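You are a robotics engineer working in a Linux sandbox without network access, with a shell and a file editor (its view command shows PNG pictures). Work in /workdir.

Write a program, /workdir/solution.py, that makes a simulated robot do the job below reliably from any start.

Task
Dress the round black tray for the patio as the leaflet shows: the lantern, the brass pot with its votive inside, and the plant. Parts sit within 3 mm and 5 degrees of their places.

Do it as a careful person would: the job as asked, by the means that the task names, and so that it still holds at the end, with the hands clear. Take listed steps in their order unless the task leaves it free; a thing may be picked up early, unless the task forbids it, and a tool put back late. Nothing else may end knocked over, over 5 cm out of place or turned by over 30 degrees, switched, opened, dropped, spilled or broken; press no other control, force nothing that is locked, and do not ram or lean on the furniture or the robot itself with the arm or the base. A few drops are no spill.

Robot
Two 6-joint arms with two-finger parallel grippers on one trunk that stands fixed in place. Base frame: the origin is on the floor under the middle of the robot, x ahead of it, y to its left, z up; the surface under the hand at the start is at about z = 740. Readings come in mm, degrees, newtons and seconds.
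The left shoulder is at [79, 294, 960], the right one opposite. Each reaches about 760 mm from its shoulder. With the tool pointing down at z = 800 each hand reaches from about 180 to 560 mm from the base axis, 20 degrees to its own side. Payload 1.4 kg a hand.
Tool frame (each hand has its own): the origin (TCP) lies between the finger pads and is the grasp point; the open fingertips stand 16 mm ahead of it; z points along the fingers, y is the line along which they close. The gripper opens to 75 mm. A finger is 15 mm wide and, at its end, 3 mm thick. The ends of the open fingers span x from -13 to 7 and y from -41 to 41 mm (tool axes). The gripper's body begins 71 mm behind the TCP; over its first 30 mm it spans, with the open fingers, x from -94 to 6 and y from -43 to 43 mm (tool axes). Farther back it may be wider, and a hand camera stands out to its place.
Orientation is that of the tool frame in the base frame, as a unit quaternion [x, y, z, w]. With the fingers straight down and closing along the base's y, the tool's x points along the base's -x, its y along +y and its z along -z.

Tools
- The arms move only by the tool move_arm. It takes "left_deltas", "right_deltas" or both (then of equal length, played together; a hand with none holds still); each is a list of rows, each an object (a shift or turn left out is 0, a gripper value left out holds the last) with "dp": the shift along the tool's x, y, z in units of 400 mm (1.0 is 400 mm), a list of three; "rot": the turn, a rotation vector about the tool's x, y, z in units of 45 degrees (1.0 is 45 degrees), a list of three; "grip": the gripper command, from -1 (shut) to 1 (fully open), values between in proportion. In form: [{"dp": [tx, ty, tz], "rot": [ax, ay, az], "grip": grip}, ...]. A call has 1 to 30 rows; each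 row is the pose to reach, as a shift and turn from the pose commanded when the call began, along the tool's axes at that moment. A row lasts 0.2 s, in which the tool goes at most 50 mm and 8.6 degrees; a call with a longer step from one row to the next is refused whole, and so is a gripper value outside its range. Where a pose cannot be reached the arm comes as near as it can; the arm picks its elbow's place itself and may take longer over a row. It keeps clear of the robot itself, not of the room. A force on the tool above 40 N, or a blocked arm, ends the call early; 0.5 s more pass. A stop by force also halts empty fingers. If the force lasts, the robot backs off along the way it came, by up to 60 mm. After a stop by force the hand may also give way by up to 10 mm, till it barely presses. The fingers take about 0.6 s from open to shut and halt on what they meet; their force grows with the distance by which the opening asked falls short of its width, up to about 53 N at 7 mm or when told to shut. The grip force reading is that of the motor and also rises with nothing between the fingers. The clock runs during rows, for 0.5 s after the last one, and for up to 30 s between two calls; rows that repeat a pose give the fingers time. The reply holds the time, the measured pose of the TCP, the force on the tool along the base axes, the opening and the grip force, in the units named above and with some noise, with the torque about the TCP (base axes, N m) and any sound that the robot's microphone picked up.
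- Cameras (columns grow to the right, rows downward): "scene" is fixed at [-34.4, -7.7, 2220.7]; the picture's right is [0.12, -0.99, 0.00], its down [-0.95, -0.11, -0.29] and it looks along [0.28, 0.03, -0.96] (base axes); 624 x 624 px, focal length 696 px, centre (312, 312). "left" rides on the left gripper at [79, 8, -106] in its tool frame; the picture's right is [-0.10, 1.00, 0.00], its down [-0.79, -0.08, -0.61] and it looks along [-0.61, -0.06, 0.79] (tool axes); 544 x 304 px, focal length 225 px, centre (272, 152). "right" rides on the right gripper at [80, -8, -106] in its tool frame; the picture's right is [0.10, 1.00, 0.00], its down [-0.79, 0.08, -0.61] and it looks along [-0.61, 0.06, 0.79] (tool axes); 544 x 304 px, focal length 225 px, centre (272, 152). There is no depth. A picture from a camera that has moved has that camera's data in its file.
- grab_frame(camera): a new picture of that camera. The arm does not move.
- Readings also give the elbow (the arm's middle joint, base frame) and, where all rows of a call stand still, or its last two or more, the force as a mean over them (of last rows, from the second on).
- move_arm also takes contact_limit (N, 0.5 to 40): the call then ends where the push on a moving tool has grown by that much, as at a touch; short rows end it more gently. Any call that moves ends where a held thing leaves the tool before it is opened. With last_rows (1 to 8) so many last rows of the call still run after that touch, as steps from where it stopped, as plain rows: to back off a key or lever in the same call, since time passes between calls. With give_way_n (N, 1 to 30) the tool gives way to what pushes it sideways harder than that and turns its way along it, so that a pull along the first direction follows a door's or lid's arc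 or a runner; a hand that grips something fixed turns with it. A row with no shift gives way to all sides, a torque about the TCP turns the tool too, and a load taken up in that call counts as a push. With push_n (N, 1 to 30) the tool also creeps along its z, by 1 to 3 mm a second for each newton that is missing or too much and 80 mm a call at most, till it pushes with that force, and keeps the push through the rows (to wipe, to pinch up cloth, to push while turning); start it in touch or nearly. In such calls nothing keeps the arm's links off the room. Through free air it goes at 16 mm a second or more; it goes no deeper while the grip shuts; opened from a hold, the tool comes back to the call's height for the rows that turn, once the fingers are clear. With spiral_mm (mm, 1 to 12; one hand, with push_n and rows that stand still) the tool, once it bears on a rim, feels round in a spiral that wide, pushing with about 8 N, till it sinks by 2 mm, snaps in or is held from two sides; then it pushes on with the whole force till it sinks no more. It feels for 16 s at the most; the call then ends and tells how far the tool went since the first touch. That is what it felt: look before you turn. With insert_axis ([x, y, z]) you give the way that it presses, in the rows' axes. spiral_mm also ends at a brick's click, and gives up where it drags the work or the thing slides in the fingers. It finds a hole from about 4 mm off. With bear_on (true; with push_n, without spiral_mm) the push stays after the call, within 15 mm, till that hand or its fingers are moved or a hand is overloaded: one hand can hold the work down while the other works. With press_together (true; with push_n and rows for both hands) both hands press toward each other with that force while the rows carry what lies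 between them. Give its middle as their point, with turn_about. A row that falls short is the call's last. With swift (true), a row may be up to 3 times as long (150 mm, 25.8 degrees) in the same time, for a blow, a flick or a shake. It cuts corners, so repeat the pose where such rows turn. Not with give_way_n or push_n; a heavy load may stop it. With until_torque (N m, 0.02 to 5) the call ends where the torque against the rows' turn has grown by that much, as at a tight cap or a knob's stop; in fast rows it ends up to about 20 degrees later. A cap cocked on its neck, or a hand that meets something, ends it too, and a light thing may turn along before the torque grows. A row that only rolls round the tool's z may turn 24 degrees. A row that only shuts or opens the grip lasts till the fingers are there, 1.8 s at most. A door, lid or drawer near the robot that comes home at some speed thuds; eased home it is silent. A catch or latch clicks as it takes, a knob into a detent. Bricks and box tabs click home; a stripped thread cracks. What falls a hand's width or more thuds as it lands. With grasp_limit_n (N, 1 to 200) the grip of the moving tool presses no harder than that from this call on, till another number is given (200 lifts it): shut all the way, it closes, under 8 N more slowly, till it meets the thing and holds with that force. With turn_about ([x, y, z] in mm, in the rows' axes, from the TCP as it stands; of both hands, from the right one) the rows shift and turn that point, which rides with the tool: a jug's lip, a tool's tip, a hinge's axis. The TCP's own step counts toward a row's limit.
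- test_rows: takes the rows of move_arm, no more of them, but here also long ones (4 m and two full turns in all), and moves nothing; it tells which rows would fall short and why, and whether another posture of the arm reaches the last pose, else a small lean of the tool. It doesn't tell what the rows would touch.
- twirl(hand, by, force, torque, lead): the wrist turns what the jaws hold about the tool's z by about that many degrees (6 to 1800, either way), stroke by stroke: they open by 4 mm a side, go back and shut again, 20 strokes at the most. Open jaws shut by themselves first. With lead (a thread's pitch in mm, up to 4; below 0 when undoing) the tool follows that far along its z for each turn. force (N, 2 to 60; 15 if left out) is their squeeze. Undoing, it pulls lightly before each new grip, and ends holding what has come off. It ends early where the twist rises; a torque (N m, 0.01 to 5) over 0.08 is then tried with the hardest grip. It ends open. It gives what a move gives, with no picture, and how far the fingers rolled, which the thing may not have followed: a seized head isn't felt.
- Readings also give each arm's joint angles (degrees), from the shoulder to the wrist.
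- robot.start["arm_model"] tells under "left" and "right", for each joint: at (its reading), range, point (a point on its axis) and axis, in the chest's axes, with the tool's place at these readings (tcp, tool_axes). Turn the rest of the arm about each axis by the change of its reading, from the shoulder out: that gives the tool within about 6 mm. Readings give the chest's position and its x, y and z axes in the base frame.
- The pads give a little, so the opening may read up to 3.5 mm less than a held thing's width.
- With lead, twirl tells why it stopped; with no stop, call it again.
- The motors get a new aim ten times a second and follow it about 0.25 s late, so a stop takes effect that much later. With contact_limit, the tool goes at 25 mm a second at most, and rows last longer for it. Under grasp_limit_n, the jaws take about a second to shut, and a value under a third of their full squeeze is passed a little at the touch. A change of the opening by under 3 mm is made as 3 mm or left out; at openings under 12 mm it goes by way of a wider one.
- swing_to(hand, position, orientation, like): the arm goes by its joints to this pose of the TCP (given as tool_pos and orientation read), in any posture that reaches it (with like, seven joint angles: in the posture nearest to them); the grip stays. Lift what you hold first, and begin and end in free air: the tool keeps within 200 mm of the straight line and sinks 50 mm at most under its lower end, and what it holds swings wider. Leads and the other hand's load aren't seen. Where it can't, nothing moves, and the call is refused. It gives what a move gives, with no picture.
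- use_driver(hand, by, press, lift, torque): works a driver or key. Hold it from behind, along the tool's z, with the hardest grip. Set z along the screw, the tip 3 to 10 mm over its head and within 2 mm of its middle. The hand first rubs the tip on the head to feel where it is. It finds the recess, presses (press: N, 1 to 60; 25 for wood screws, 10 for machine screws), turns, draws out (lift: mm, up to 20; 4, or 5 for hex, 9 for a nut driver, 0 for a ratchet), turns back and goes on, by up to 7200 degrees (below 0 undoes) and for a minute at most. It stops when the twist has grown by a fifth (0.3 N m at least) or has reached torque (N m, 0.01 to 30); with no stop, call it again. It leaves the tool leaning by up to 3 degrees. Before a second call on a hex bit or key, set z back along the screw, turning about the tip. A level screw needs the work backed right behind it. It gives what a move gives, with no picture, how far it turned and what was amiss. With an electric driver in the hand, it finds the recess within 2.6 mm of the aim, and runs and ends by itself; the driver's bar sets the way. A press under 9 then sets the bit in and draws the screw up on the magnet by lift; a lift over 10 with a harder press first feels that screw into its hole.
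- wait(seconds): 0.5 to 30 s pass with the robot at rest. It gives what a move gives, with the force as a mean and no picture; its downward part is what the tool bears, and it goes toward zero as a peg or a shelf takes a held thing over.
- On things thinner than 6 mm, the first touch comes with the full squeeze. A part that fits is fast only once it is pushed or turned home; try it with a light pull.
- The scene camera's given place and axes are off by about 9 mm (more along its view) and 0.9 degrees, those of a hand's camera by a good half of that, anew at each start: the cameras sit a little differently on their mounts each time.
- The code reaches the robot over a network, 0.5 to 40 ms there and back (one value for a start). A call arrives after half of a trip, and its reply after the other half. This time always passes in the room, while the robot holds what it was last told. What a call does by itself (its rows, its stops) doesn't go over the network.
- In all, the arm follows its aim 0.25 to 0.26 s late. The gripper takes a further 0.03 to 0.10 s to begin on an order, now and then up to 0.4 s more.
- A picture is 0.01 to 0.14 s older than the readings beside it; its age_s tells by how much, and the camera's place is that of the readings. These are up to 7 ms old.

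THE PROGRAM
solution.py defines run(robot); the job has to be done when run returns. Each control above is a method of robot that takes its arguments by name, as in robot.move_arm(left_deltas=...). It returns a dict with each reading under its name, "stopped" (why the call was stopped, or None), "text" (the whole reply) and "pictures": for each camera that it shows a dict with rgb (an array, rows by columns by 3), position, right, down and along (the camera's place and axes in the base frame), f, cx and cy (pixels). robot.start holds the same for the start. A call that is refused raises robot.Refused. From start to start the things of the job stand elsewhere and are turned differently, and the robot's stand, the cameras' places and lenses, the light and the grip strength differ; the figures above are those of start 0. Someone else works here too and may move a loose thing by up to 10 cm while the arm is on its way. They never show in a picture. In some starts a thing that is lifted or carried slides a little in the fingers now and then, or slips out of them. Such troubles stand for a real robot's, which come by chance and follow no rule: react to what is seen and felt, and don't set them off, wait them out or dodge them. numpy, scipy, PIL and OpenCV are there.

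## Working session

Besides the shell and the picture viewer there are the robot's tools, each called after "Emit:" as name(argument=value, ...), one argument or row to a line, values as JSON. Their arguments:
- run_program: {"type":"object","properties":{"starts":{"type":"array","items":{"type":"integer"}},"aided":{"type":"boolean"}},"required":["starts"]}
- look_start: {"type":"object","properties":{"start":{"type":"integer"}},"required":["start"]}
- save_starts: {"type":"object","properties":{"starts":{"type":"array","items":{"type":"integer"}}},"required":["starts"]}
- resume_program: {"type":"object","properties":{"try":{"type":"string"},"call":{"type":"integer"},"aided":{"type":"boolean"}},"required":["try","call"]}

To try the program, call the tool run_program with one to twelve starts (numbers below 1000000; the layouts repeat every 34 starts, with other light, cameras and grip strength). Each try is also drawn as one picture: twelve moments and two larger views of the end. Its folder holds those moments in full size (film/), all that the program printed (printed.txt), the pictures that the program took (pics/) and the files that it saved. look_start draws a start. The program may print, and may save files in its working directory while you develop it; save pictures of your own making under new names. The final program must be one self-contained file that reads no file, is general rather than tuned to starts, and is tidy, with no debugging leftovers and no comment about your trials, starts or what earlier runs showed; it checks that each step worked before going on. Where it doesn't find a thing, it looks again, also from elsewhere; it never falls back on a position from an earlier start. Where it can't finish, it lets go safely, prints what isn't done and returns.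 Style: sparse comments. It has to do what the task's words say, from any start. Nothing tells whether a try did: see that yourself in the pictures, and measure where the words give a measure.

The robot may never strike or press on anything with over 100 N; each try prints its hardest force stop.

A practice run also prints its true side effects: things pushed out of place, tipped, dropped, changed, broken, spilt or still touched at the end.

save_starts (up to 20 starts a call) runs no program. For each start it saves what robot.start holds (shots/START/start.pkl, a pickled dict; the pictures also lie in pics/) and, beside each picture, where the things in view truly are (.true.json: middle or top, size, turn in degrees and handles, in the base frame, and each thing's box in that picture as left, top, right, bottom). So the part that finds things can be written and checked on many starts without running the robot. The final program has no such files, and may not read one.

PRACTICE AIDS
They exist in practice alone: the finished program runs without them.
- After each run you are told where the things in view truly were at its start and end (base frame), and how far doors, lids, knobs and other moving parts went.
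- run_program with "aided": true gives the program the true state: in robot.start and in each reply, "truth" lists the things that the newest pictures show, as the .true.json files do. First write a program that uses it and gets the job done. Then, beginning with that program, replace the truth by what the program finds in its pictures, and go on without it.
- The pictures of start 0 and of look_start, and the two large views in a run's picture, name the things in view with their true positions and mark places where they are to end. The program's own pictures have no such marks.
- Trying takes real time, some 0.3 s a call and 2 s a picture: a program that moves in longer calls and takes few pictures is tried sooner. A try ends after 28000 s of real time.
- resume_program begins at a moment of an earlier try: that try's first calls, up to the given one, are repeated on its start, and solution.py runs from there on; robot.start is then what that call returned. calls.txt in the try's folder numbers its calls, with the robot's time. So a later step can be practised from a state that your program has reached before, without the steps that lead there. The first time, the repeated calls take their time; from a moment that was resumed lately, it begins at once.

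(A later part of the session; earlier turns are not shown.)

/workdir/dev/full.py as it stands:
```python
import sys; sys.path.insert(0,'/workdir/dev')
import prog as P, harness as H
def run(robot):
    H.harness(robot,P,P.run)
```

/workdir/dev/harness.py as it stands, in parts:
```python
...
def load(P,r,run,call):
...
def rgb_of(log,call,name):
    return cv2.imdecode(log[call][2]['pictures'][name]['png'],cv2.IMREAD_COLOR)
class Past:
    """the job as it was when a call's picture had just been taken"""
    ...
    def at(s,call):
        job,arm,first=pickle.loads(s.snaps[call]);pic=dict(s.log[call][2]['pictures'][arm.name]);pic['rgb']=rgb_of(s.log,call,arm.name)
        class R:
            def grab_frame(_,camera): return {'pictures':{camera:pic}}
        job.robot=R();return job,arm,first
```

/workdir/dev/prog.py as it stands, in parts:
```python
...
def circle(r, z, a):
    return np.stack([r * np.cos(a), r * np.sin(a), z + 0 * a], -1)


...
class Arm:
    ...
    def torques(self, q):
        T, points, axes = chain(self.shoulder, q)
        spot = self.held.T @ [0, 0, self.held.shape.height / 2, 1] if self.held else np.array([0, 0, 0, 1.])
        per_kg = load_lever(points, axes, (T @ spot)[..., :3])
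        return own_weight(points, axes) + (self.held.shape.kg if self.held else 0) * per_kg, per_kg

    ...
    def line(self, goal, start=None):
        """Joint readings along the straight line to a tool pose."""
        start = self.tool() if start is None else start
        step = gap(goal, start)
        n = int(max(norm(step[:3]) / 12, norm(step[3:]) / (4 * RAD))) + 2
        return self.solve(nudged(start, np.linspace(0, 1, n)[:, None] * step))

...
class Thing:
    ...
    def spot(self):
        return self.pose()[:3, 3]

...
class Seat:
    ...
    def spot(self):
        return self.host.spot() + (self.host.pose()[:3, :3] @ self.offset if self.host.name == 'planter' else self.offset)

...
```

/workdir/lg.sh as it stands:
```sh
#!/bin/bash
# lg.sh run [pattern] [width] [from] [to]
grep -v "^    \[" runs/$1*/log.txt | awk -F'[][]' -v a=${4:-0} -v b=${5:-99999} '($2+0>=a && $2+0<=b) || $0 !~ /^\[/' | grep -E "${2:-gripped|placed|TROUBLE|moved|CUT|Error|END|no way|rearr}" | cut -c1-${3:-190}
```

View /workdir/tmp/m.png

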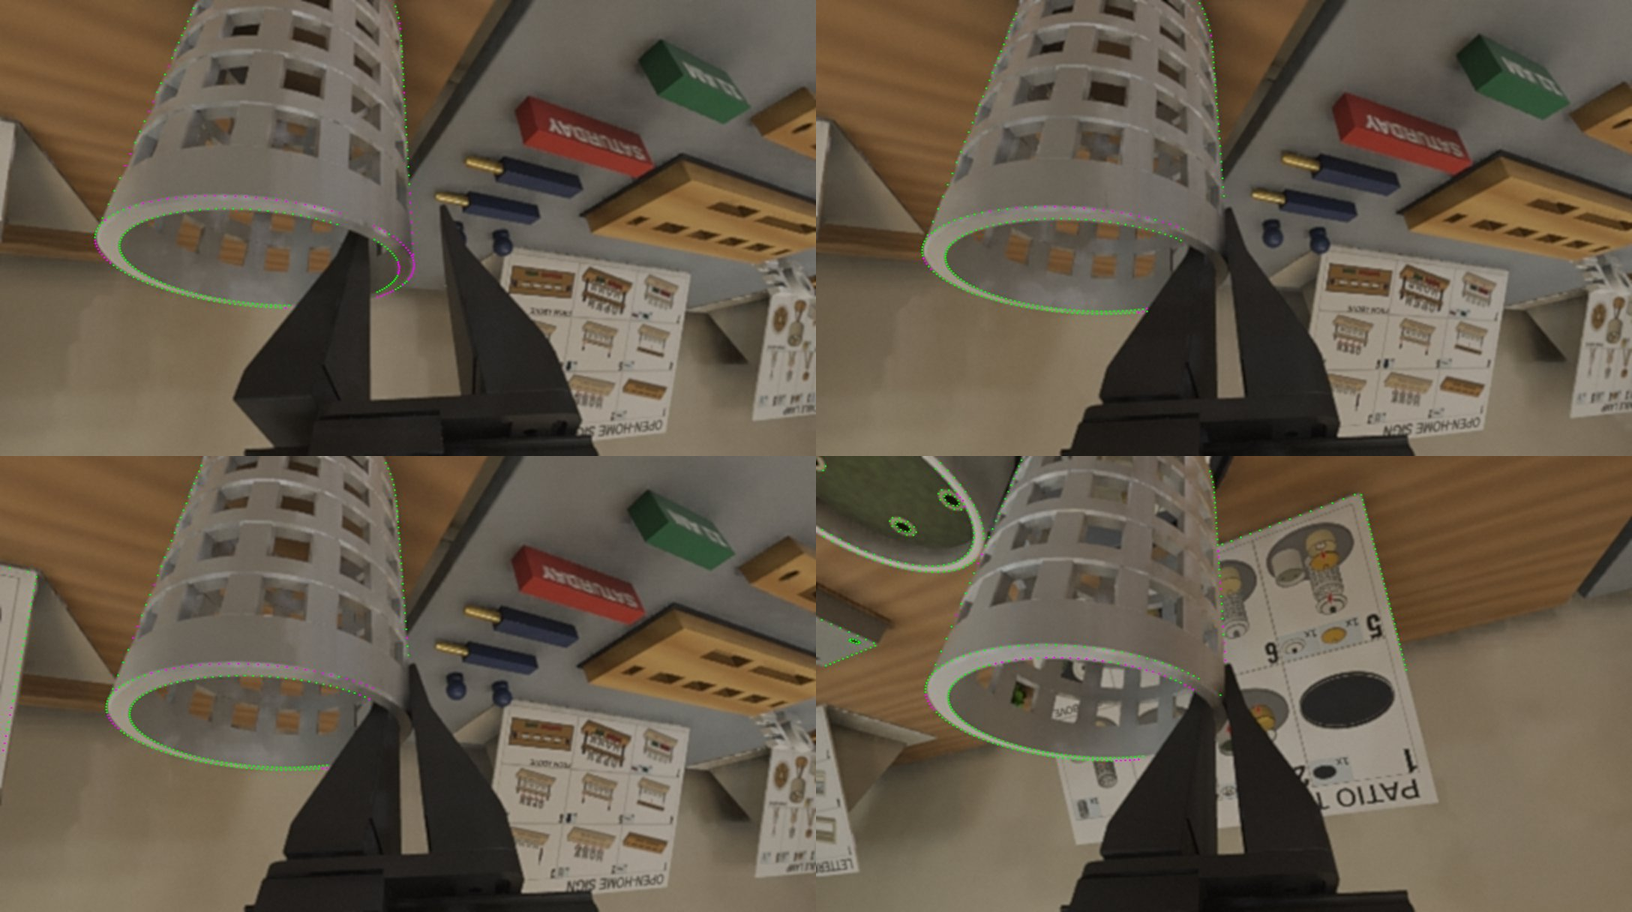

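```bash
cd /workdir; cat > t30.py <<'EOF'
import sys,pickle,glob;sys.path.insert(0,'/workdir/dev')
from prog import *
import harness as H
rows=[]
for run in sys.argv[1:]:
    p=H.Past(run);prev={};kg={}
    for c in sorted(p.snaps):
        job,_,first=pickle.loads(p.snaps[c])
        for a in job.arms:
            if a.held: kg[a.held.name]=round(a.friction.x[-1],2)
            cur=dict(c=c,q=a.q.copy(),u=a.command.copy(),held=a.held and a.held.name,tq=a.torques(a.q),x=a.friction.x.copy(),run=run,arm=a.name,z=a.held and a.held.spot()[2],op=a.opening)
            o=prev.get(a.name)
            if o and abs(o['u']-cur['u']).max()>1e-9:
                cur['o']=dict(o,o=None);cur['n']=[len(p.log[k][1].get(a.name+'_deltas',[])) for k in range(o['c']+1,c) if p.log[k][0]=='move_arm'];rows.append(cur)
            prev[a.name]=cur
    print(run,kg)
    for a in job.arms: print('  ',a.name,a.friction.x[:24].reshape(4,6).round(2).tolist())
pickle.dump(rows,open('tmp/fr.pkl','wb'))
EOF
python t30.py 018_start1 018_start2 018_start3; python - <<'EOF'
import pickle,numpy as np
np.set_printoptions(precision=2,suppress=True,linewidth=200,sign=' ')
R=pickle.load(open('/workdir/tmp/fr.pkl','rb'));d=180/np.pi
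for r in R:
    if r['run']=='018_start1' and r['arm']=='right' and 750<r['c']<800:
        print(r['c'],r['n'],'dq',(r['q']-r['o']['q'])*d,'lead',(r['u']-r['q'])*d,round(r['z']))
EOF
```

```text
018_start1 {'planter': np.float64(0.43), 'pot': np.float64(0.24), 'lantern base': np.float64(0.17), 'votive': np.float64(0.06), 'candle': np.float64(0.09), 'sleeve': np.float64(0.38), 'pot lid': np.float64(0.11), 'lantern lid': np.float64(0.12), 'sprig': np.float64(0.01)}
   left [[0.02, -0.02, -0.07, 0.28, 0.07, 0.08], [0.34, 0.53, 0.34, 0.95, 0.96, 0.93], [0.0, -0.05, -0.04, -0.11, -0.52, 0.0], [0.0, 0.14, 0.17, 0.3, 0.16, 0.0]]
   right [[-0.11, 0.16, -0.32, 0.05, 0.11, 0.05], [0.46, 0.52, 0.42, 1.12, 0.8, 0.71], [0.0, -0.03, -0.03, -0.09, -0.37, 0.0], [0.0, 0.14, 0.14, 0.26, 0.22, 0.0]]
018_start2 {'planter': np.float64(0.39), 'pot': np.float64(0.15), 'lantern base': np.float64(0.13), 'votive': np.float64(0.04), 'candle': np.float64(0.06), 'sleeve': np.float64(0.36), 'pot lid': np.float64(0.1), 'lantern lid': np.float64(0.13), 'sprig': np.float64(0.02)}
   left [[-0.08, 0.06, -0.14, 0.22, -0.11, 0.08], [0.41, 0.49, 0.3, 1.2, 0.86, 0.9], [0.0, -0.03, -0.04, -0.24, -0.51, 0.0], [0.0, 0.13, 0.17, 0.52, 0.12, 0.0]]
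   right [[-0.22, -0.35, 0.17, 0.01, 0.12, -0.19], [0.39, 0.53, 0.29, 0.91, 1.08, 0.69], [0.0, -0.02, -0.04, 0.04, -0.57, 0.0], [0.0, 0.13, 0.15, 0.34, 0.29, 0.0]]
018_start3 {'planter': np.float64(0.39), 'pot': np.float64(0.21), 'lantern base': np.float64(0.2), 'candle': np.float64(0.1), 'votive': np.float64(0.07), 'sleeve': np.float64(0.36), 'pot lid': np.float64(0.04), 'lantern lid': np.float64(0.15)}
   left [[0.14, -0.07, -0.02, -0.19, -0.19, 0.06], [0.35, 0.47, 0.27, 1.02, 0.82, 0.98], [0.0, -0.04, -0.01, -0.07, -0.56, 0.0], [0.0, 0.13, 0.17, 0.29, 0.09, 0.0]]
   right [[0.4, -0.23, -0.33, 0.23, 0.26, 0.48], [0.43, 0.53, 0.34, 1.07, 1.06, 0.87], [0.0, -0.04, -0.04, 0.0, -0.62, 0.0], [0.0, 0.14, 0.19, 0.44, 0.15, 0.0]]
755 [19] dq [ 0.46  2.13  1.78 -3.22 -0.56 -0.24] lead [ 0.2   1.37  0.65 -1.28 -0.38 -0.95] 836
757 [9] dq [-0.01  1.95 -0.63 -1.11  0.5  -0.  ] lead [-0.02  1.36 -1.74 -1.35  0.92  0.09] 828
759 [13] dq [-1.32  1.07  0.55 -1.28  3.62  2.01] lead [-0.67  1.28  0.91 -1.77  0.76  0.82] 827
761 [5] dq [-0.06 -0.06  0.21 -0.38 -0.01  0.2 ] lead [-0.73 -0.    0.86 -1.75  0.19  0.82] 827
763 [13] dq [-0.2   0.87  1.09 -4.43  1.19  0.7 ] lead [-0.67  1.78  1.6  -0.64  0.23  0.37] 826
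765 [13] dq [-0.87 -2.91  5.62 -6.75  1.2   1.1 ] lead [-0.63 -1.72  1.01 -1.85  0.93  0.67] 827
769 [5] dq [-0.5  -0.06  0.47 -1.26  1.1   0.5 ] lead [-0.57 -1.76  1.4  -2.36  0.86  0.81] 829
771 [5] dq [ 0.37  0.41  0.9  -1.4  -0.31 -0.1 ] lead [ 0.07  1.19  0.41 -0.81 -0.68  0.1 ] 826
773 [5] dq [ 0.12 -0.09 -0.41  0.81 -0.07  0.01] lead [ 0.3  -0.05 -1.32  1.   -0.84  0.01] 826
775 [12] dq [-0.29  0.91  1.2  -4.4   0.7   0.6 ] lead [-0.45  1.97  1.18 -0.52  0.37  0.33] 825
777 [9] dq [-1.13 -1.63  2.88 -3.32  2.07  1.59] lead [-0.73 -1.46  0.66 -1.55  1.04  0.85] 828
781 [5] dq [-0.49 -0.    0.12 -0.89  0.81  0.4 ] lead [-0.48 -0.08  1.07 -1.95  0.63  0.75] 831
783 [6] dq [ 0.39  0.58  0.68 -1.01 -0.7  -0.5 ] lead [ 0.51  1.27  0.37 -0.99 -0.93 -0.59] 826
785 [5] dq [ 0.22 -0.04 -0.07  0.02 -0.38  0.21] lead [ 0.42 -0.02 -1.55  1.41 -0.59  0.71] 826
787 [5] dq [ 0.12  0.06  0.07  0.08 -0.01 -0.5 ] lead [ 0.43  1.25  0.7  -0.37  0.03 -0.41] 826
789 [5] dq [-0.35  0.3  -0.53  0.58  0.88  0.89] lead [-0.51  1.18 -1.45  1.2   0.8   0.61] 825
791 [11] dq [-0.04  1.03  1.49 -5.35  0.45  0.21] lead [-0.75  1.81  1.1  -0.5  -0.41 -0.13] 825
793 [8] dq [-0.82 -1.48  1.96 -2.02  1.18  1.79] lead [-0.78 -1.33  0.75 -1.97  1.24  0.87] 828
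797 [9] dq [-0.6   1.04  2.08 -5.51  0.79  0.7 ] lead [-0.65  1.29  0.54 -1.55  0.71  0.38] 829
799 [5] dq [-0.14  0.76 -0.03 -1.01  0.29 -0.2 ] lead [-0.62  1.22  0.95 -1.8   0.7  -0.61] 827
```

```bash
cd /workdir; cat > t31.py <<'EOF'
import sys,pickle;sys.path.insert(0,'/workdir/dev')
from prog import *
import matplotlib;matplotlib.use('Agg');import matplotlib.pyplot as plt
R=pickle.load(open('tmp/fr.pkl','rb'));d=180/np.pi
R=[r for r in R if len(r['n'])==1 and not r['held']]
print(len(R))
fig,ax=plt.subplots(3,6,figsize=(22,11))
for g,(run,arm) in enumerate((('018_start1','right'),('018_start2','right'),('018_start1','left'))):
    rr=[r for r in R if r['run']==run and r['arm']==arm]
    for j in range(6):
        dq=np.array([(r['q']-r['o']['q'])[j]*d for r in rr]);ld=np.array([(r['u']-r['q'])[j]*d for r in rr]);tq=np.array([r['tq'][0][j] for r in rr]);q=np.array([r['q'][j]*d for r in rr])
        ok=(abs(dq)>.15)&np.array([r['n'][0]<16 and abs(r['q']-r['o']['q']).max()<15/d for r in rr])
        w=np.sign(dq);A=np.c_[1+0*w,w,tq,w*abs(tq)][ok];x=np.linalg.lstsq(A,ld[ok],rcond=1e-2)[0];res=ld[ok]-A@x
        ax[g,j].scatter(q[ok],res,c=w[ok],s=10+abs(dq[ok])*5,cmap='bwr');ax[g,j].set_title(f'j{j+1} mad {1.48*np.median(abs(res)):.2f} sd {res.std():.2f}');ax[g,j].set_ylim(-.7,.7)
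plt.tight_layout();plt.savefig('tmp/m.png',dpi=70)
EOF
python t31.py
```

```text
Traceback (most recent call last):
  File "/workdir/t31.py", line 3, in <module>
    import matplotlib;matplotlib.use('Agg');import matplotlib.pyplot as plt
    ^^^^^^^^^^^^^^^^^
ModuleNotFoundError: No module named 'matplotlib'
```

```bash
cd /workdir; cat > dev/plot.py <<'EOF'
import cv2,numpy as np
def panel(x,y,c=None,title='',yl=None,W=330,H=220):
    im=np.full((H,W,3),255,np.uint8);x=np.asarray(x,float);y=np.asarray(y,float)
    if len(x):
        x0,x1=x.min(),x.max()+1e-9;y0,y1=yl or (y.min(),y.max()+1e-9)
        py=lambda v:int(H-12-(v-y0)/(y1-y0)*(H-30))
        cv2.line(im,(0,py(0)),(W,py(0)),(200,200,200))
        for k in range(len(x)): cv2.circle(im,(int(8+(x[k]-x0)/(x1-x0)*(W-16)),py(np.clip(y[k],y0,y1))),2,(0,0,220) if c is None or c[k]>0 else (220,0,0),-1,cv2.LINE_AA)
        cv2.putText(im,f'{x0:.1f}..{x1:.1f} y {y0:.2f}..{y1:.2f}',(4,H-2),0,.35,(0,0,0))
    cv2.putText(im,title,(4,12),0,.42,(0,0,0));cv2.rectangle(im,(0,0),(W-1,H-1),(0,0,0));return im
def save(rows,f='/workdir/tmp/m.png'): cv2.imwrite(f,np.vstack([np.hstack(r) for r in rows]))
EOF
cat > t31.py <<'EOF'
import sys,pickle;sys.path.insert(0,'/workdir/dev')
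from prog import *
from plot import *
R=pickle.load(open('tmp/fr.pkl','rb'));d=180/np.pi
R=[r for r in R if len(r['n'])==1 and r['held'] in (None,'sprig','votive','candle') and (not r['held'] or r['z']>829 or r['held']!='sprig')]
print(len(R));rows=[]
for g,(run,arm) in enumerate((('018_start1','right'),('018_start2','right'),('018_start1','left'),('018_start3','left'))):
    rr=[r for r in R if r['run']==run and r['arm']==arm];row=[]
    for j in range(6):
        dq=np.array([(r['q']-r['o']['q'])[j]*d for r in rr]);ld=np.array([(r['u']-r['q'])[j]*d for r in rr]);tq=np.array([r['tq'][0][j] for r in rr]);q=np.array([r['q'][j]*d for r in rr])
        ok=(abs(dq)>.15)&np.array([r['n'][0]<20 and abs(r['q']-r['o']['q']).max()<15/d and abs(r['u']-r['q'])[1]*d>.7 for r in rr])
        w=np.sign(dq);A=np.c_[1+0*w,w,tq,w*abs(tq)][ok];x=np.linalg.lstsq(A,ld[ok],rcond=1e-2)[0];res=ld[ok]-A@x
        row.append(panel(q[ok],res,w[ok],f'j{j+1} mad {1.48*np.median(abs(res)):.2f} sd {res.std():.2f}',(-.7,.7),280))
    rows.append(row)
save(rows)
EOF
python t31.py
```

```text
420
```

View /workdir/tmp/m.png

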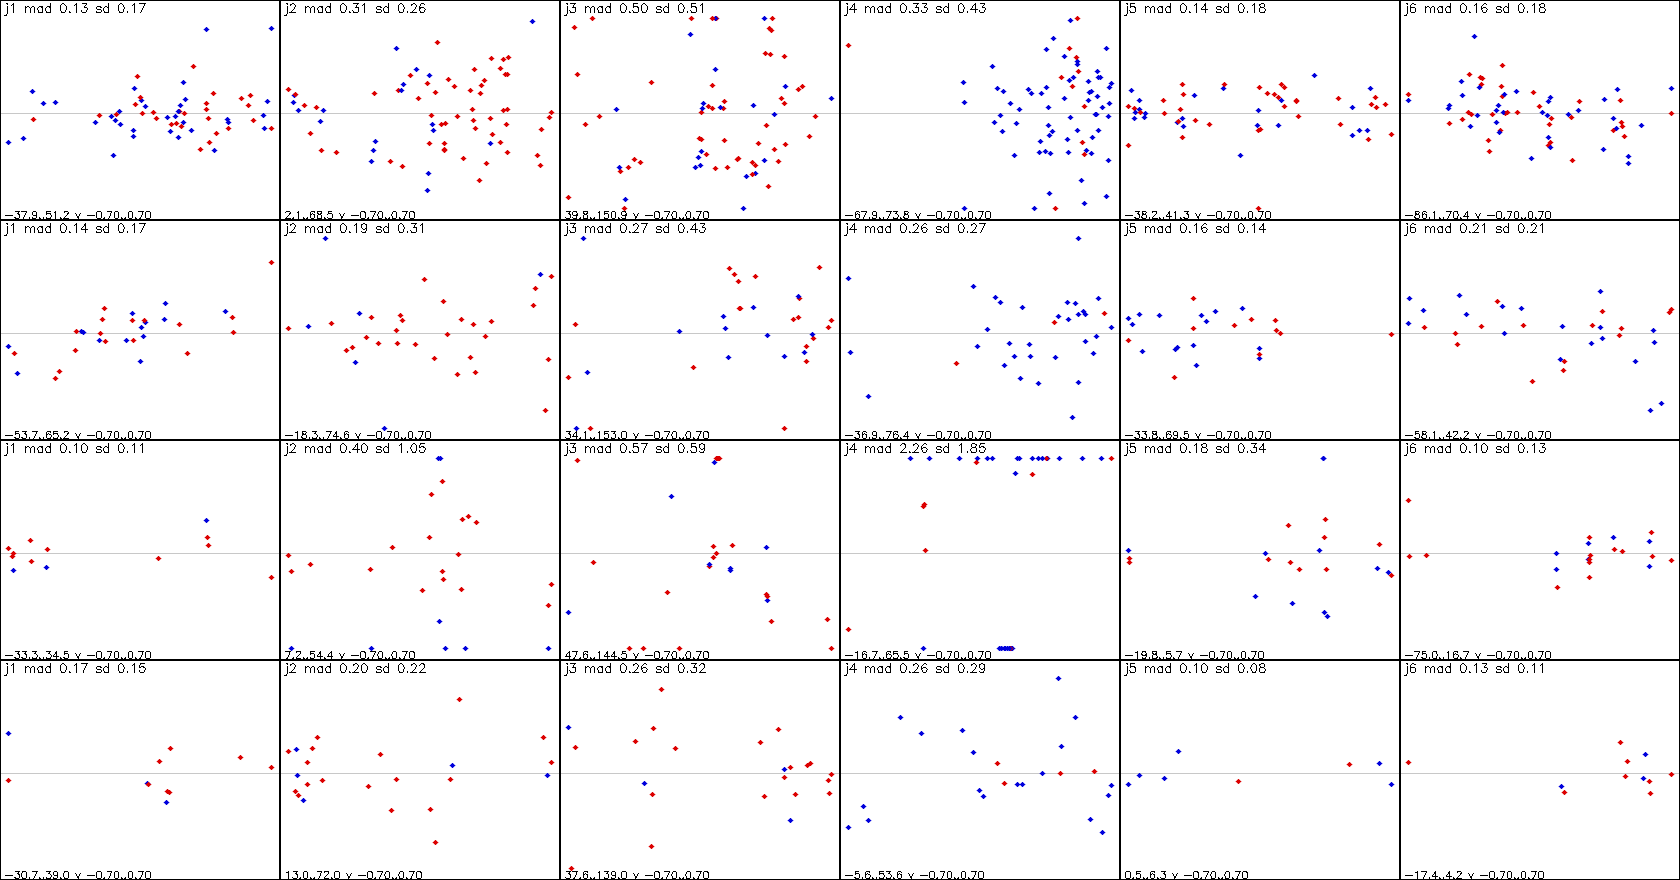

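```bash
cd /workdir; for s in 2 3; do ./lg.sh 018_start$s "look.*pott.* vote|over votive|placed votive" 60 120 190 | tr '\n' ';' | sed 's/look [0-9]* left//g; s/tray[^;]*//g' | cut -c1-1200; echo; done; cat > t32.py <<'EOF'
import sys,pickle;sys.path.insert(0,'/workdir/dev')
from prog import *
import harness as H
rows=[]
for run,cs in eval(sys.argv[1]):
    p=H.Past(run);row=[]
    for c in cs:
        job,arm,first=p.at(c);im=H.rgb_of(p.log,c,arm.name)[60:200,205:335]
        im=np.uint8(np.clip((im/255.)**.6*330-30,0,255));row.append(cv2.resize(im,None,fx=2.5,fy=2.5,interpolation=cv2.INTER_CUBIC)[...,::-1])
    rows.append(np.hstack(row))
cv2.imwrite('tmp/m.png',np.vstack(rows))
EOF
```

```text
[155]  ;[170]  pott:301/96 vote:101/72 ;[172]  pott:256/93 vote:101/69 ;[172] over votive [-0.89  0.33 21.53] 0.83;[174]  pott:231/91 vote:75/61 ;[174] over votive [-0.31  1.29 11.73] 0.62;[176]  pott:229/93 vote:75/61 ;[176] over votive [-0.39  0.33 11.26] 0.34;[178]  pott:202/90 vote:64/50 ;[178] over votive [-0.18 -0.25  0.27] 0.43;[181] over votive [-0.79  0.16  2.45] 3.35;[181] over votive [-0.76  0.34  1.77] 1.02;[181] placed votive;

[122]  cane:54/100 leat:55/82 ;[155]  pott:314/87 vote:104/73 ;[157]  pott:186/92 vote:63/89 ;[157] over votive [-0.28 -0.08 21.28] 0.31;[159]  pott:150/89 vote:63/68 ;[159] over votive [-1.92  0.91 10.6 ] 0.78;[161]  pott:147/93 vote:62/68 ;[161] over votive [-0.79  0.42 11.67] 0.19;[163] over votive [ 0.06 -0.1   0.01] 0.1;[166] over votive [ 1.28  0.88 -0.72] 0.87;[166] over votive [ 0.54  1.03 -0.41] 0.2;[166] placed votive;[168]  cane:54/98 ;[184]  cane:104/1 ;[187]  ;[189]  leat:39/100 ;
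```

```bash
cd /workdir; python t32.py "[('018_start1',(150,153,155,157,288)),('018_start2',(170,172,174,178,181)),('018_start3',(155,157,159,163,166))]" 2>&1 | tail -3 || true;  ls runs/018_start1/v28* 
```

```text
    job,arm,first=pickle.loads(s.snaps[call]);pic=dict(s.log[call][2]['pictures'][arm.name]);pic['rgb']=rgb_of(s.log,call,arm.name)
                               ~~~~~~~^^^^^^
KeyError: 288
runs/018_start1/v280.jpg
runs/018_start1/v282.jpg
runs/018_start1/v284.jpg
runs/018_start1/v286.jpg
runs/018_start1/v289.jpg
```

```bash
cd /workdir; python t32.py "[('018_start1',(150,153,155,157,289)),('018_start2',(170,172,174,178,181)),('018_start3',(155,157,159,163,166))]"
```

```text
(no output)
```

View /workdir/tmp/m.png

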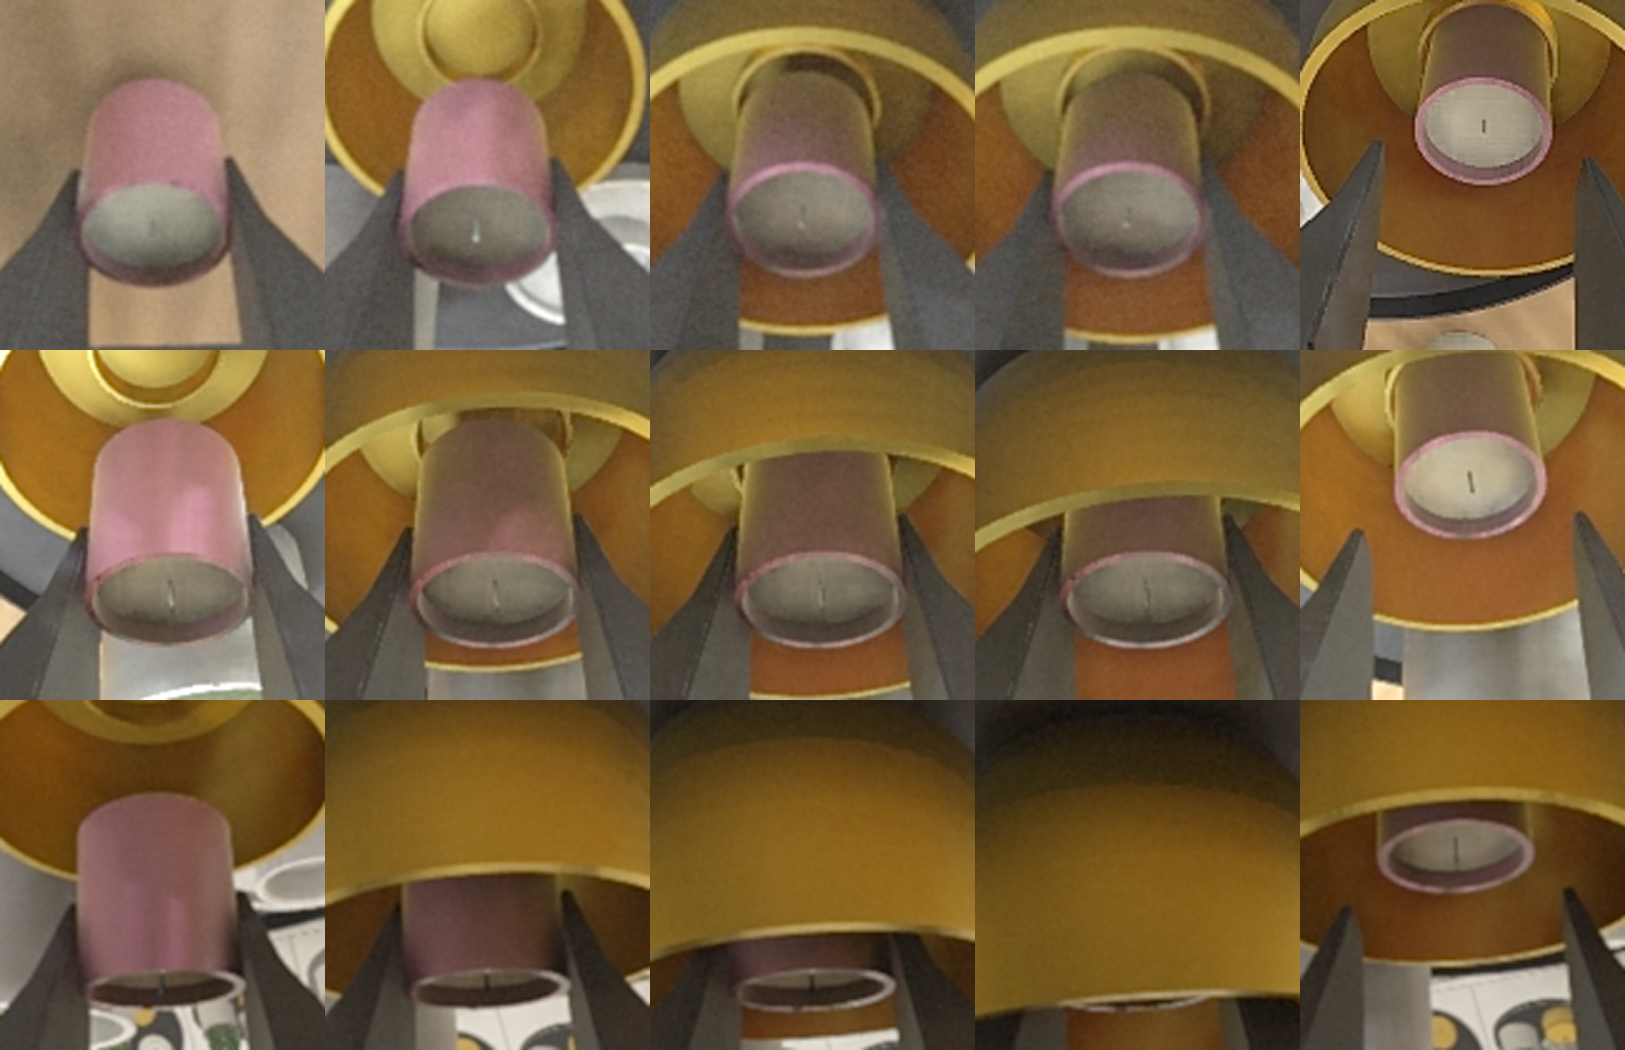

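```bash
cd /workdir; for s in 1 2 3; do stat -c '%y %n' runs/018_start$s/v003.jpg runs/018_start$s/log.pkl runs/018_start$s/film.png; done; stat -c '%y %n' dev/full.py; ./lg.sh 018_start1 "true|over|moved|TROU" 230 745 800 | sed 's/planter true.*| sprig/sprig/' | head -50
```

```text
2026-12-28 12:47:41.201022869 +0000 runs/018_start1/v003.jpg
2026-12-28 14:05:24.217381784 +0000 runs/018_start1/log.pkl
1970-01-01 00:00:00.000000000 +0000 runs/018_start1/film.png
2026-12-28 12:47:42.024188930 +0000 runs/018_start2/v003.jpg
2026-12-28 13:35:34.561316374 +0000 runs/018_start2/log.pkl
1970-01-01 00:00:00.000000000 +0000 runs/018_start2/film.png
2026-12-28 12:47:42.197211391 +0000 runs/018_start3/v003.jpg
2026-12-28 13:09:37.061259449 +0000 runs/018_start3/log.pkl
1970-01-01 00:00:00.000000000 +0000 runs/018_start3/film.png
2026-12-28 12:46:09.653626126 +0000 dev/full.py
[747]      | sprig true [422 -62 926] t1 y-176 err [14.  -2.  -1.2] t0.6
[749]      | sprig true [422 -62 924] t1 y-176 err [13.6 -2.5  0.6] t1.0
[749] over sprig [-4.06 -4.24 67.03] 1.01
[751]      | sprig true [421 -62 924] t1 y-176 err [14.6 -2.5  0.4] t1.0
[751] over sprig [-4.09 -4.24 66.88] 1.04
[753]      | sprig true [421 -62 924] t1 y-176 err [14.6 -2.5  0.2] t1.0
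[753] over sprig [-4.12 -4.22 66.66] 1.0
[755]      | sprig true [422 -61 906] t0 y-176 err [14.1 -2.1 -0.8] t0.4
[755] over sprig [-3.85 -3.88 47.62] 0.37
[757] moved sprig 0.56 0.78 [-4.12  4.32  7.07 -2.68 -2.41 -1.01]
[757]      | sprig true [426 -58 898] t0 y-176 err [17.2 -4.4  3.6] t3.8
[757] over sprig [ 5.64 -6.6  44.22] 3.79
[759]      | sprig true [423 -54 892] t4 y-175 err [16.8 -4.2  4. ] t0.2
[759] over sprig [-0.53  0.85 38.43] 0.22
[761]      | sprig true [423 -54 892] t4 y-175 err [17.4 -4.6  4.1] t0.5
[761] over sprig [ 0.13  0.12 38.57] 0.52
[763]      | sprig true [428 -50 892] t6 y-175 err [16.9 -4.1  1.9] t3.9
[763] over sprig [ 1.42  1.69 36.51] 3.94
[765]      | sprig true [423 -54 894] t4 y-175 err [17.1 -4.6  2.6] t1.0
[765] over sprig [-1.39  0.37 39.07] 1.0
[767]      | sprig true [423 -54 894] t4 y-175 err [17.3 -5.   3. ] t1.4
[769]      | sprig true [425 -54 896] t5 y-175 err [16.7 -4.6  2.7] t0.2
[769] over sprig [ 1.54  0.95 41.08] 0.24
[771]      | sprig true [424 -54 892] t5 y-175 err [17.4 -5.2  3.1] t0.4
[771] over sprig [ 1.45  0.41 37.5 ] 0.45
[773]      | sprig true [424 -54 892] t5 y-175 err [16.7 -4.9  3.5] t0.2
[773] over sprig [ 0.44  0.18 37.93] 0.17
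[775]      | sprig true [427 -50 892] t5 y-175 err [18.2 -6.   2. ] t2.8
[775] over sprig [ 4.9  -0.03 36.52] 2.83
[777]      | sprig true [422 -54 895] t6 y-175 err [17.3 -4.4  2.2] t0.3
[777] over sprig [-1.35  0.62 39.6 ] 0.31
[779]      | sprig true [422 -54 895] t6 y-175 err [17.5 -4.7  2.2] t0.9
[781]      | sprig true [424 -54 898] t7 y-175 err [17.4 -4.9  1.6] t0.6
[781] over sprig [ 1.03  1.12 42.04] 0.56
[783]      | sprig true [424 -56 892] t6 y-175 err [17.6 -4.7  3.1] t0.2
[783] over sprig [ 1.44 -1.35 37.51] 0.22
[785]      | sprig true [424 -55 892] t6 y-175 err [17.6 -5.   3.4] t0.1
[785] over sprig [ 1.15 -0.58 37.8 ] 0.08
[787]      | sprig true [424 -55 892] t6 y-175 err [17.1 -4.8  2.5] t1.0
[787] over sprig [ 1.84 -1.11 36.97] 1.04
[789]      | sprig true [422 -52 892] t7 y-175 err [17.8 -5.9  2.1] t0.8
[789] over sprig [-1.32  0.94 36.49] 0.76
[791]      | sprig true [426 -50 892] t6 y-174 err [18.2 -5.2  1.3] t2.6
[791] over sprig [ 4.16  1.11 35.83] 2.55
[793]      | sprig true [422 -53 896] t8 y-175 err [18.  -5.3  1.9] t1.0
[793] over sprig [ 0.19 -0.02 40.34] 0.95
[795]      | sprig true [422 -53 897] t8 y-175 err [14.9 -4.   2.7] t2.7
[797]      | sprig true [425 -54 894] t8 y-175 err [14.5 -4.1  4.1] t0.5
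[797] over sprig [-1.27  0.69 40.54] 0.53
[799]      | sprig true [426 -54 892] t8 y-175 err [15.3 -3.7  4.1] t0.2
```

```bash
cd /workdir; wc -l src/*.py; cat build.py; cat solution.py
```

```text
  195 src/a_geom.py
  182 src/b_shapes.py
  237 src/c_arm.py
  226 src/d_vision.py
  323 src/e_scene.py
  178 src/f_plan.py
  223 src/g_hands.py
  111 src/h_sprigs.py
  242 src/i_job.py
 1917 total
import glob,re,sys
def source(): return ''.join(open(f).read() for f in sorted(glob.glob('/workdir/src/*.py')))
def dev():
    s=source();open('/workdir/dev/prog.py','w').write(s+'\n\n'+open('/workdir/dev/hooks.py').read())
if __name__=='__main__': dev()
import sys; sys.path.insert(0,'/workdir/dev')
import prog as P, harness as H
def run(robot):
    H.harness(robot,P,P.run)
```

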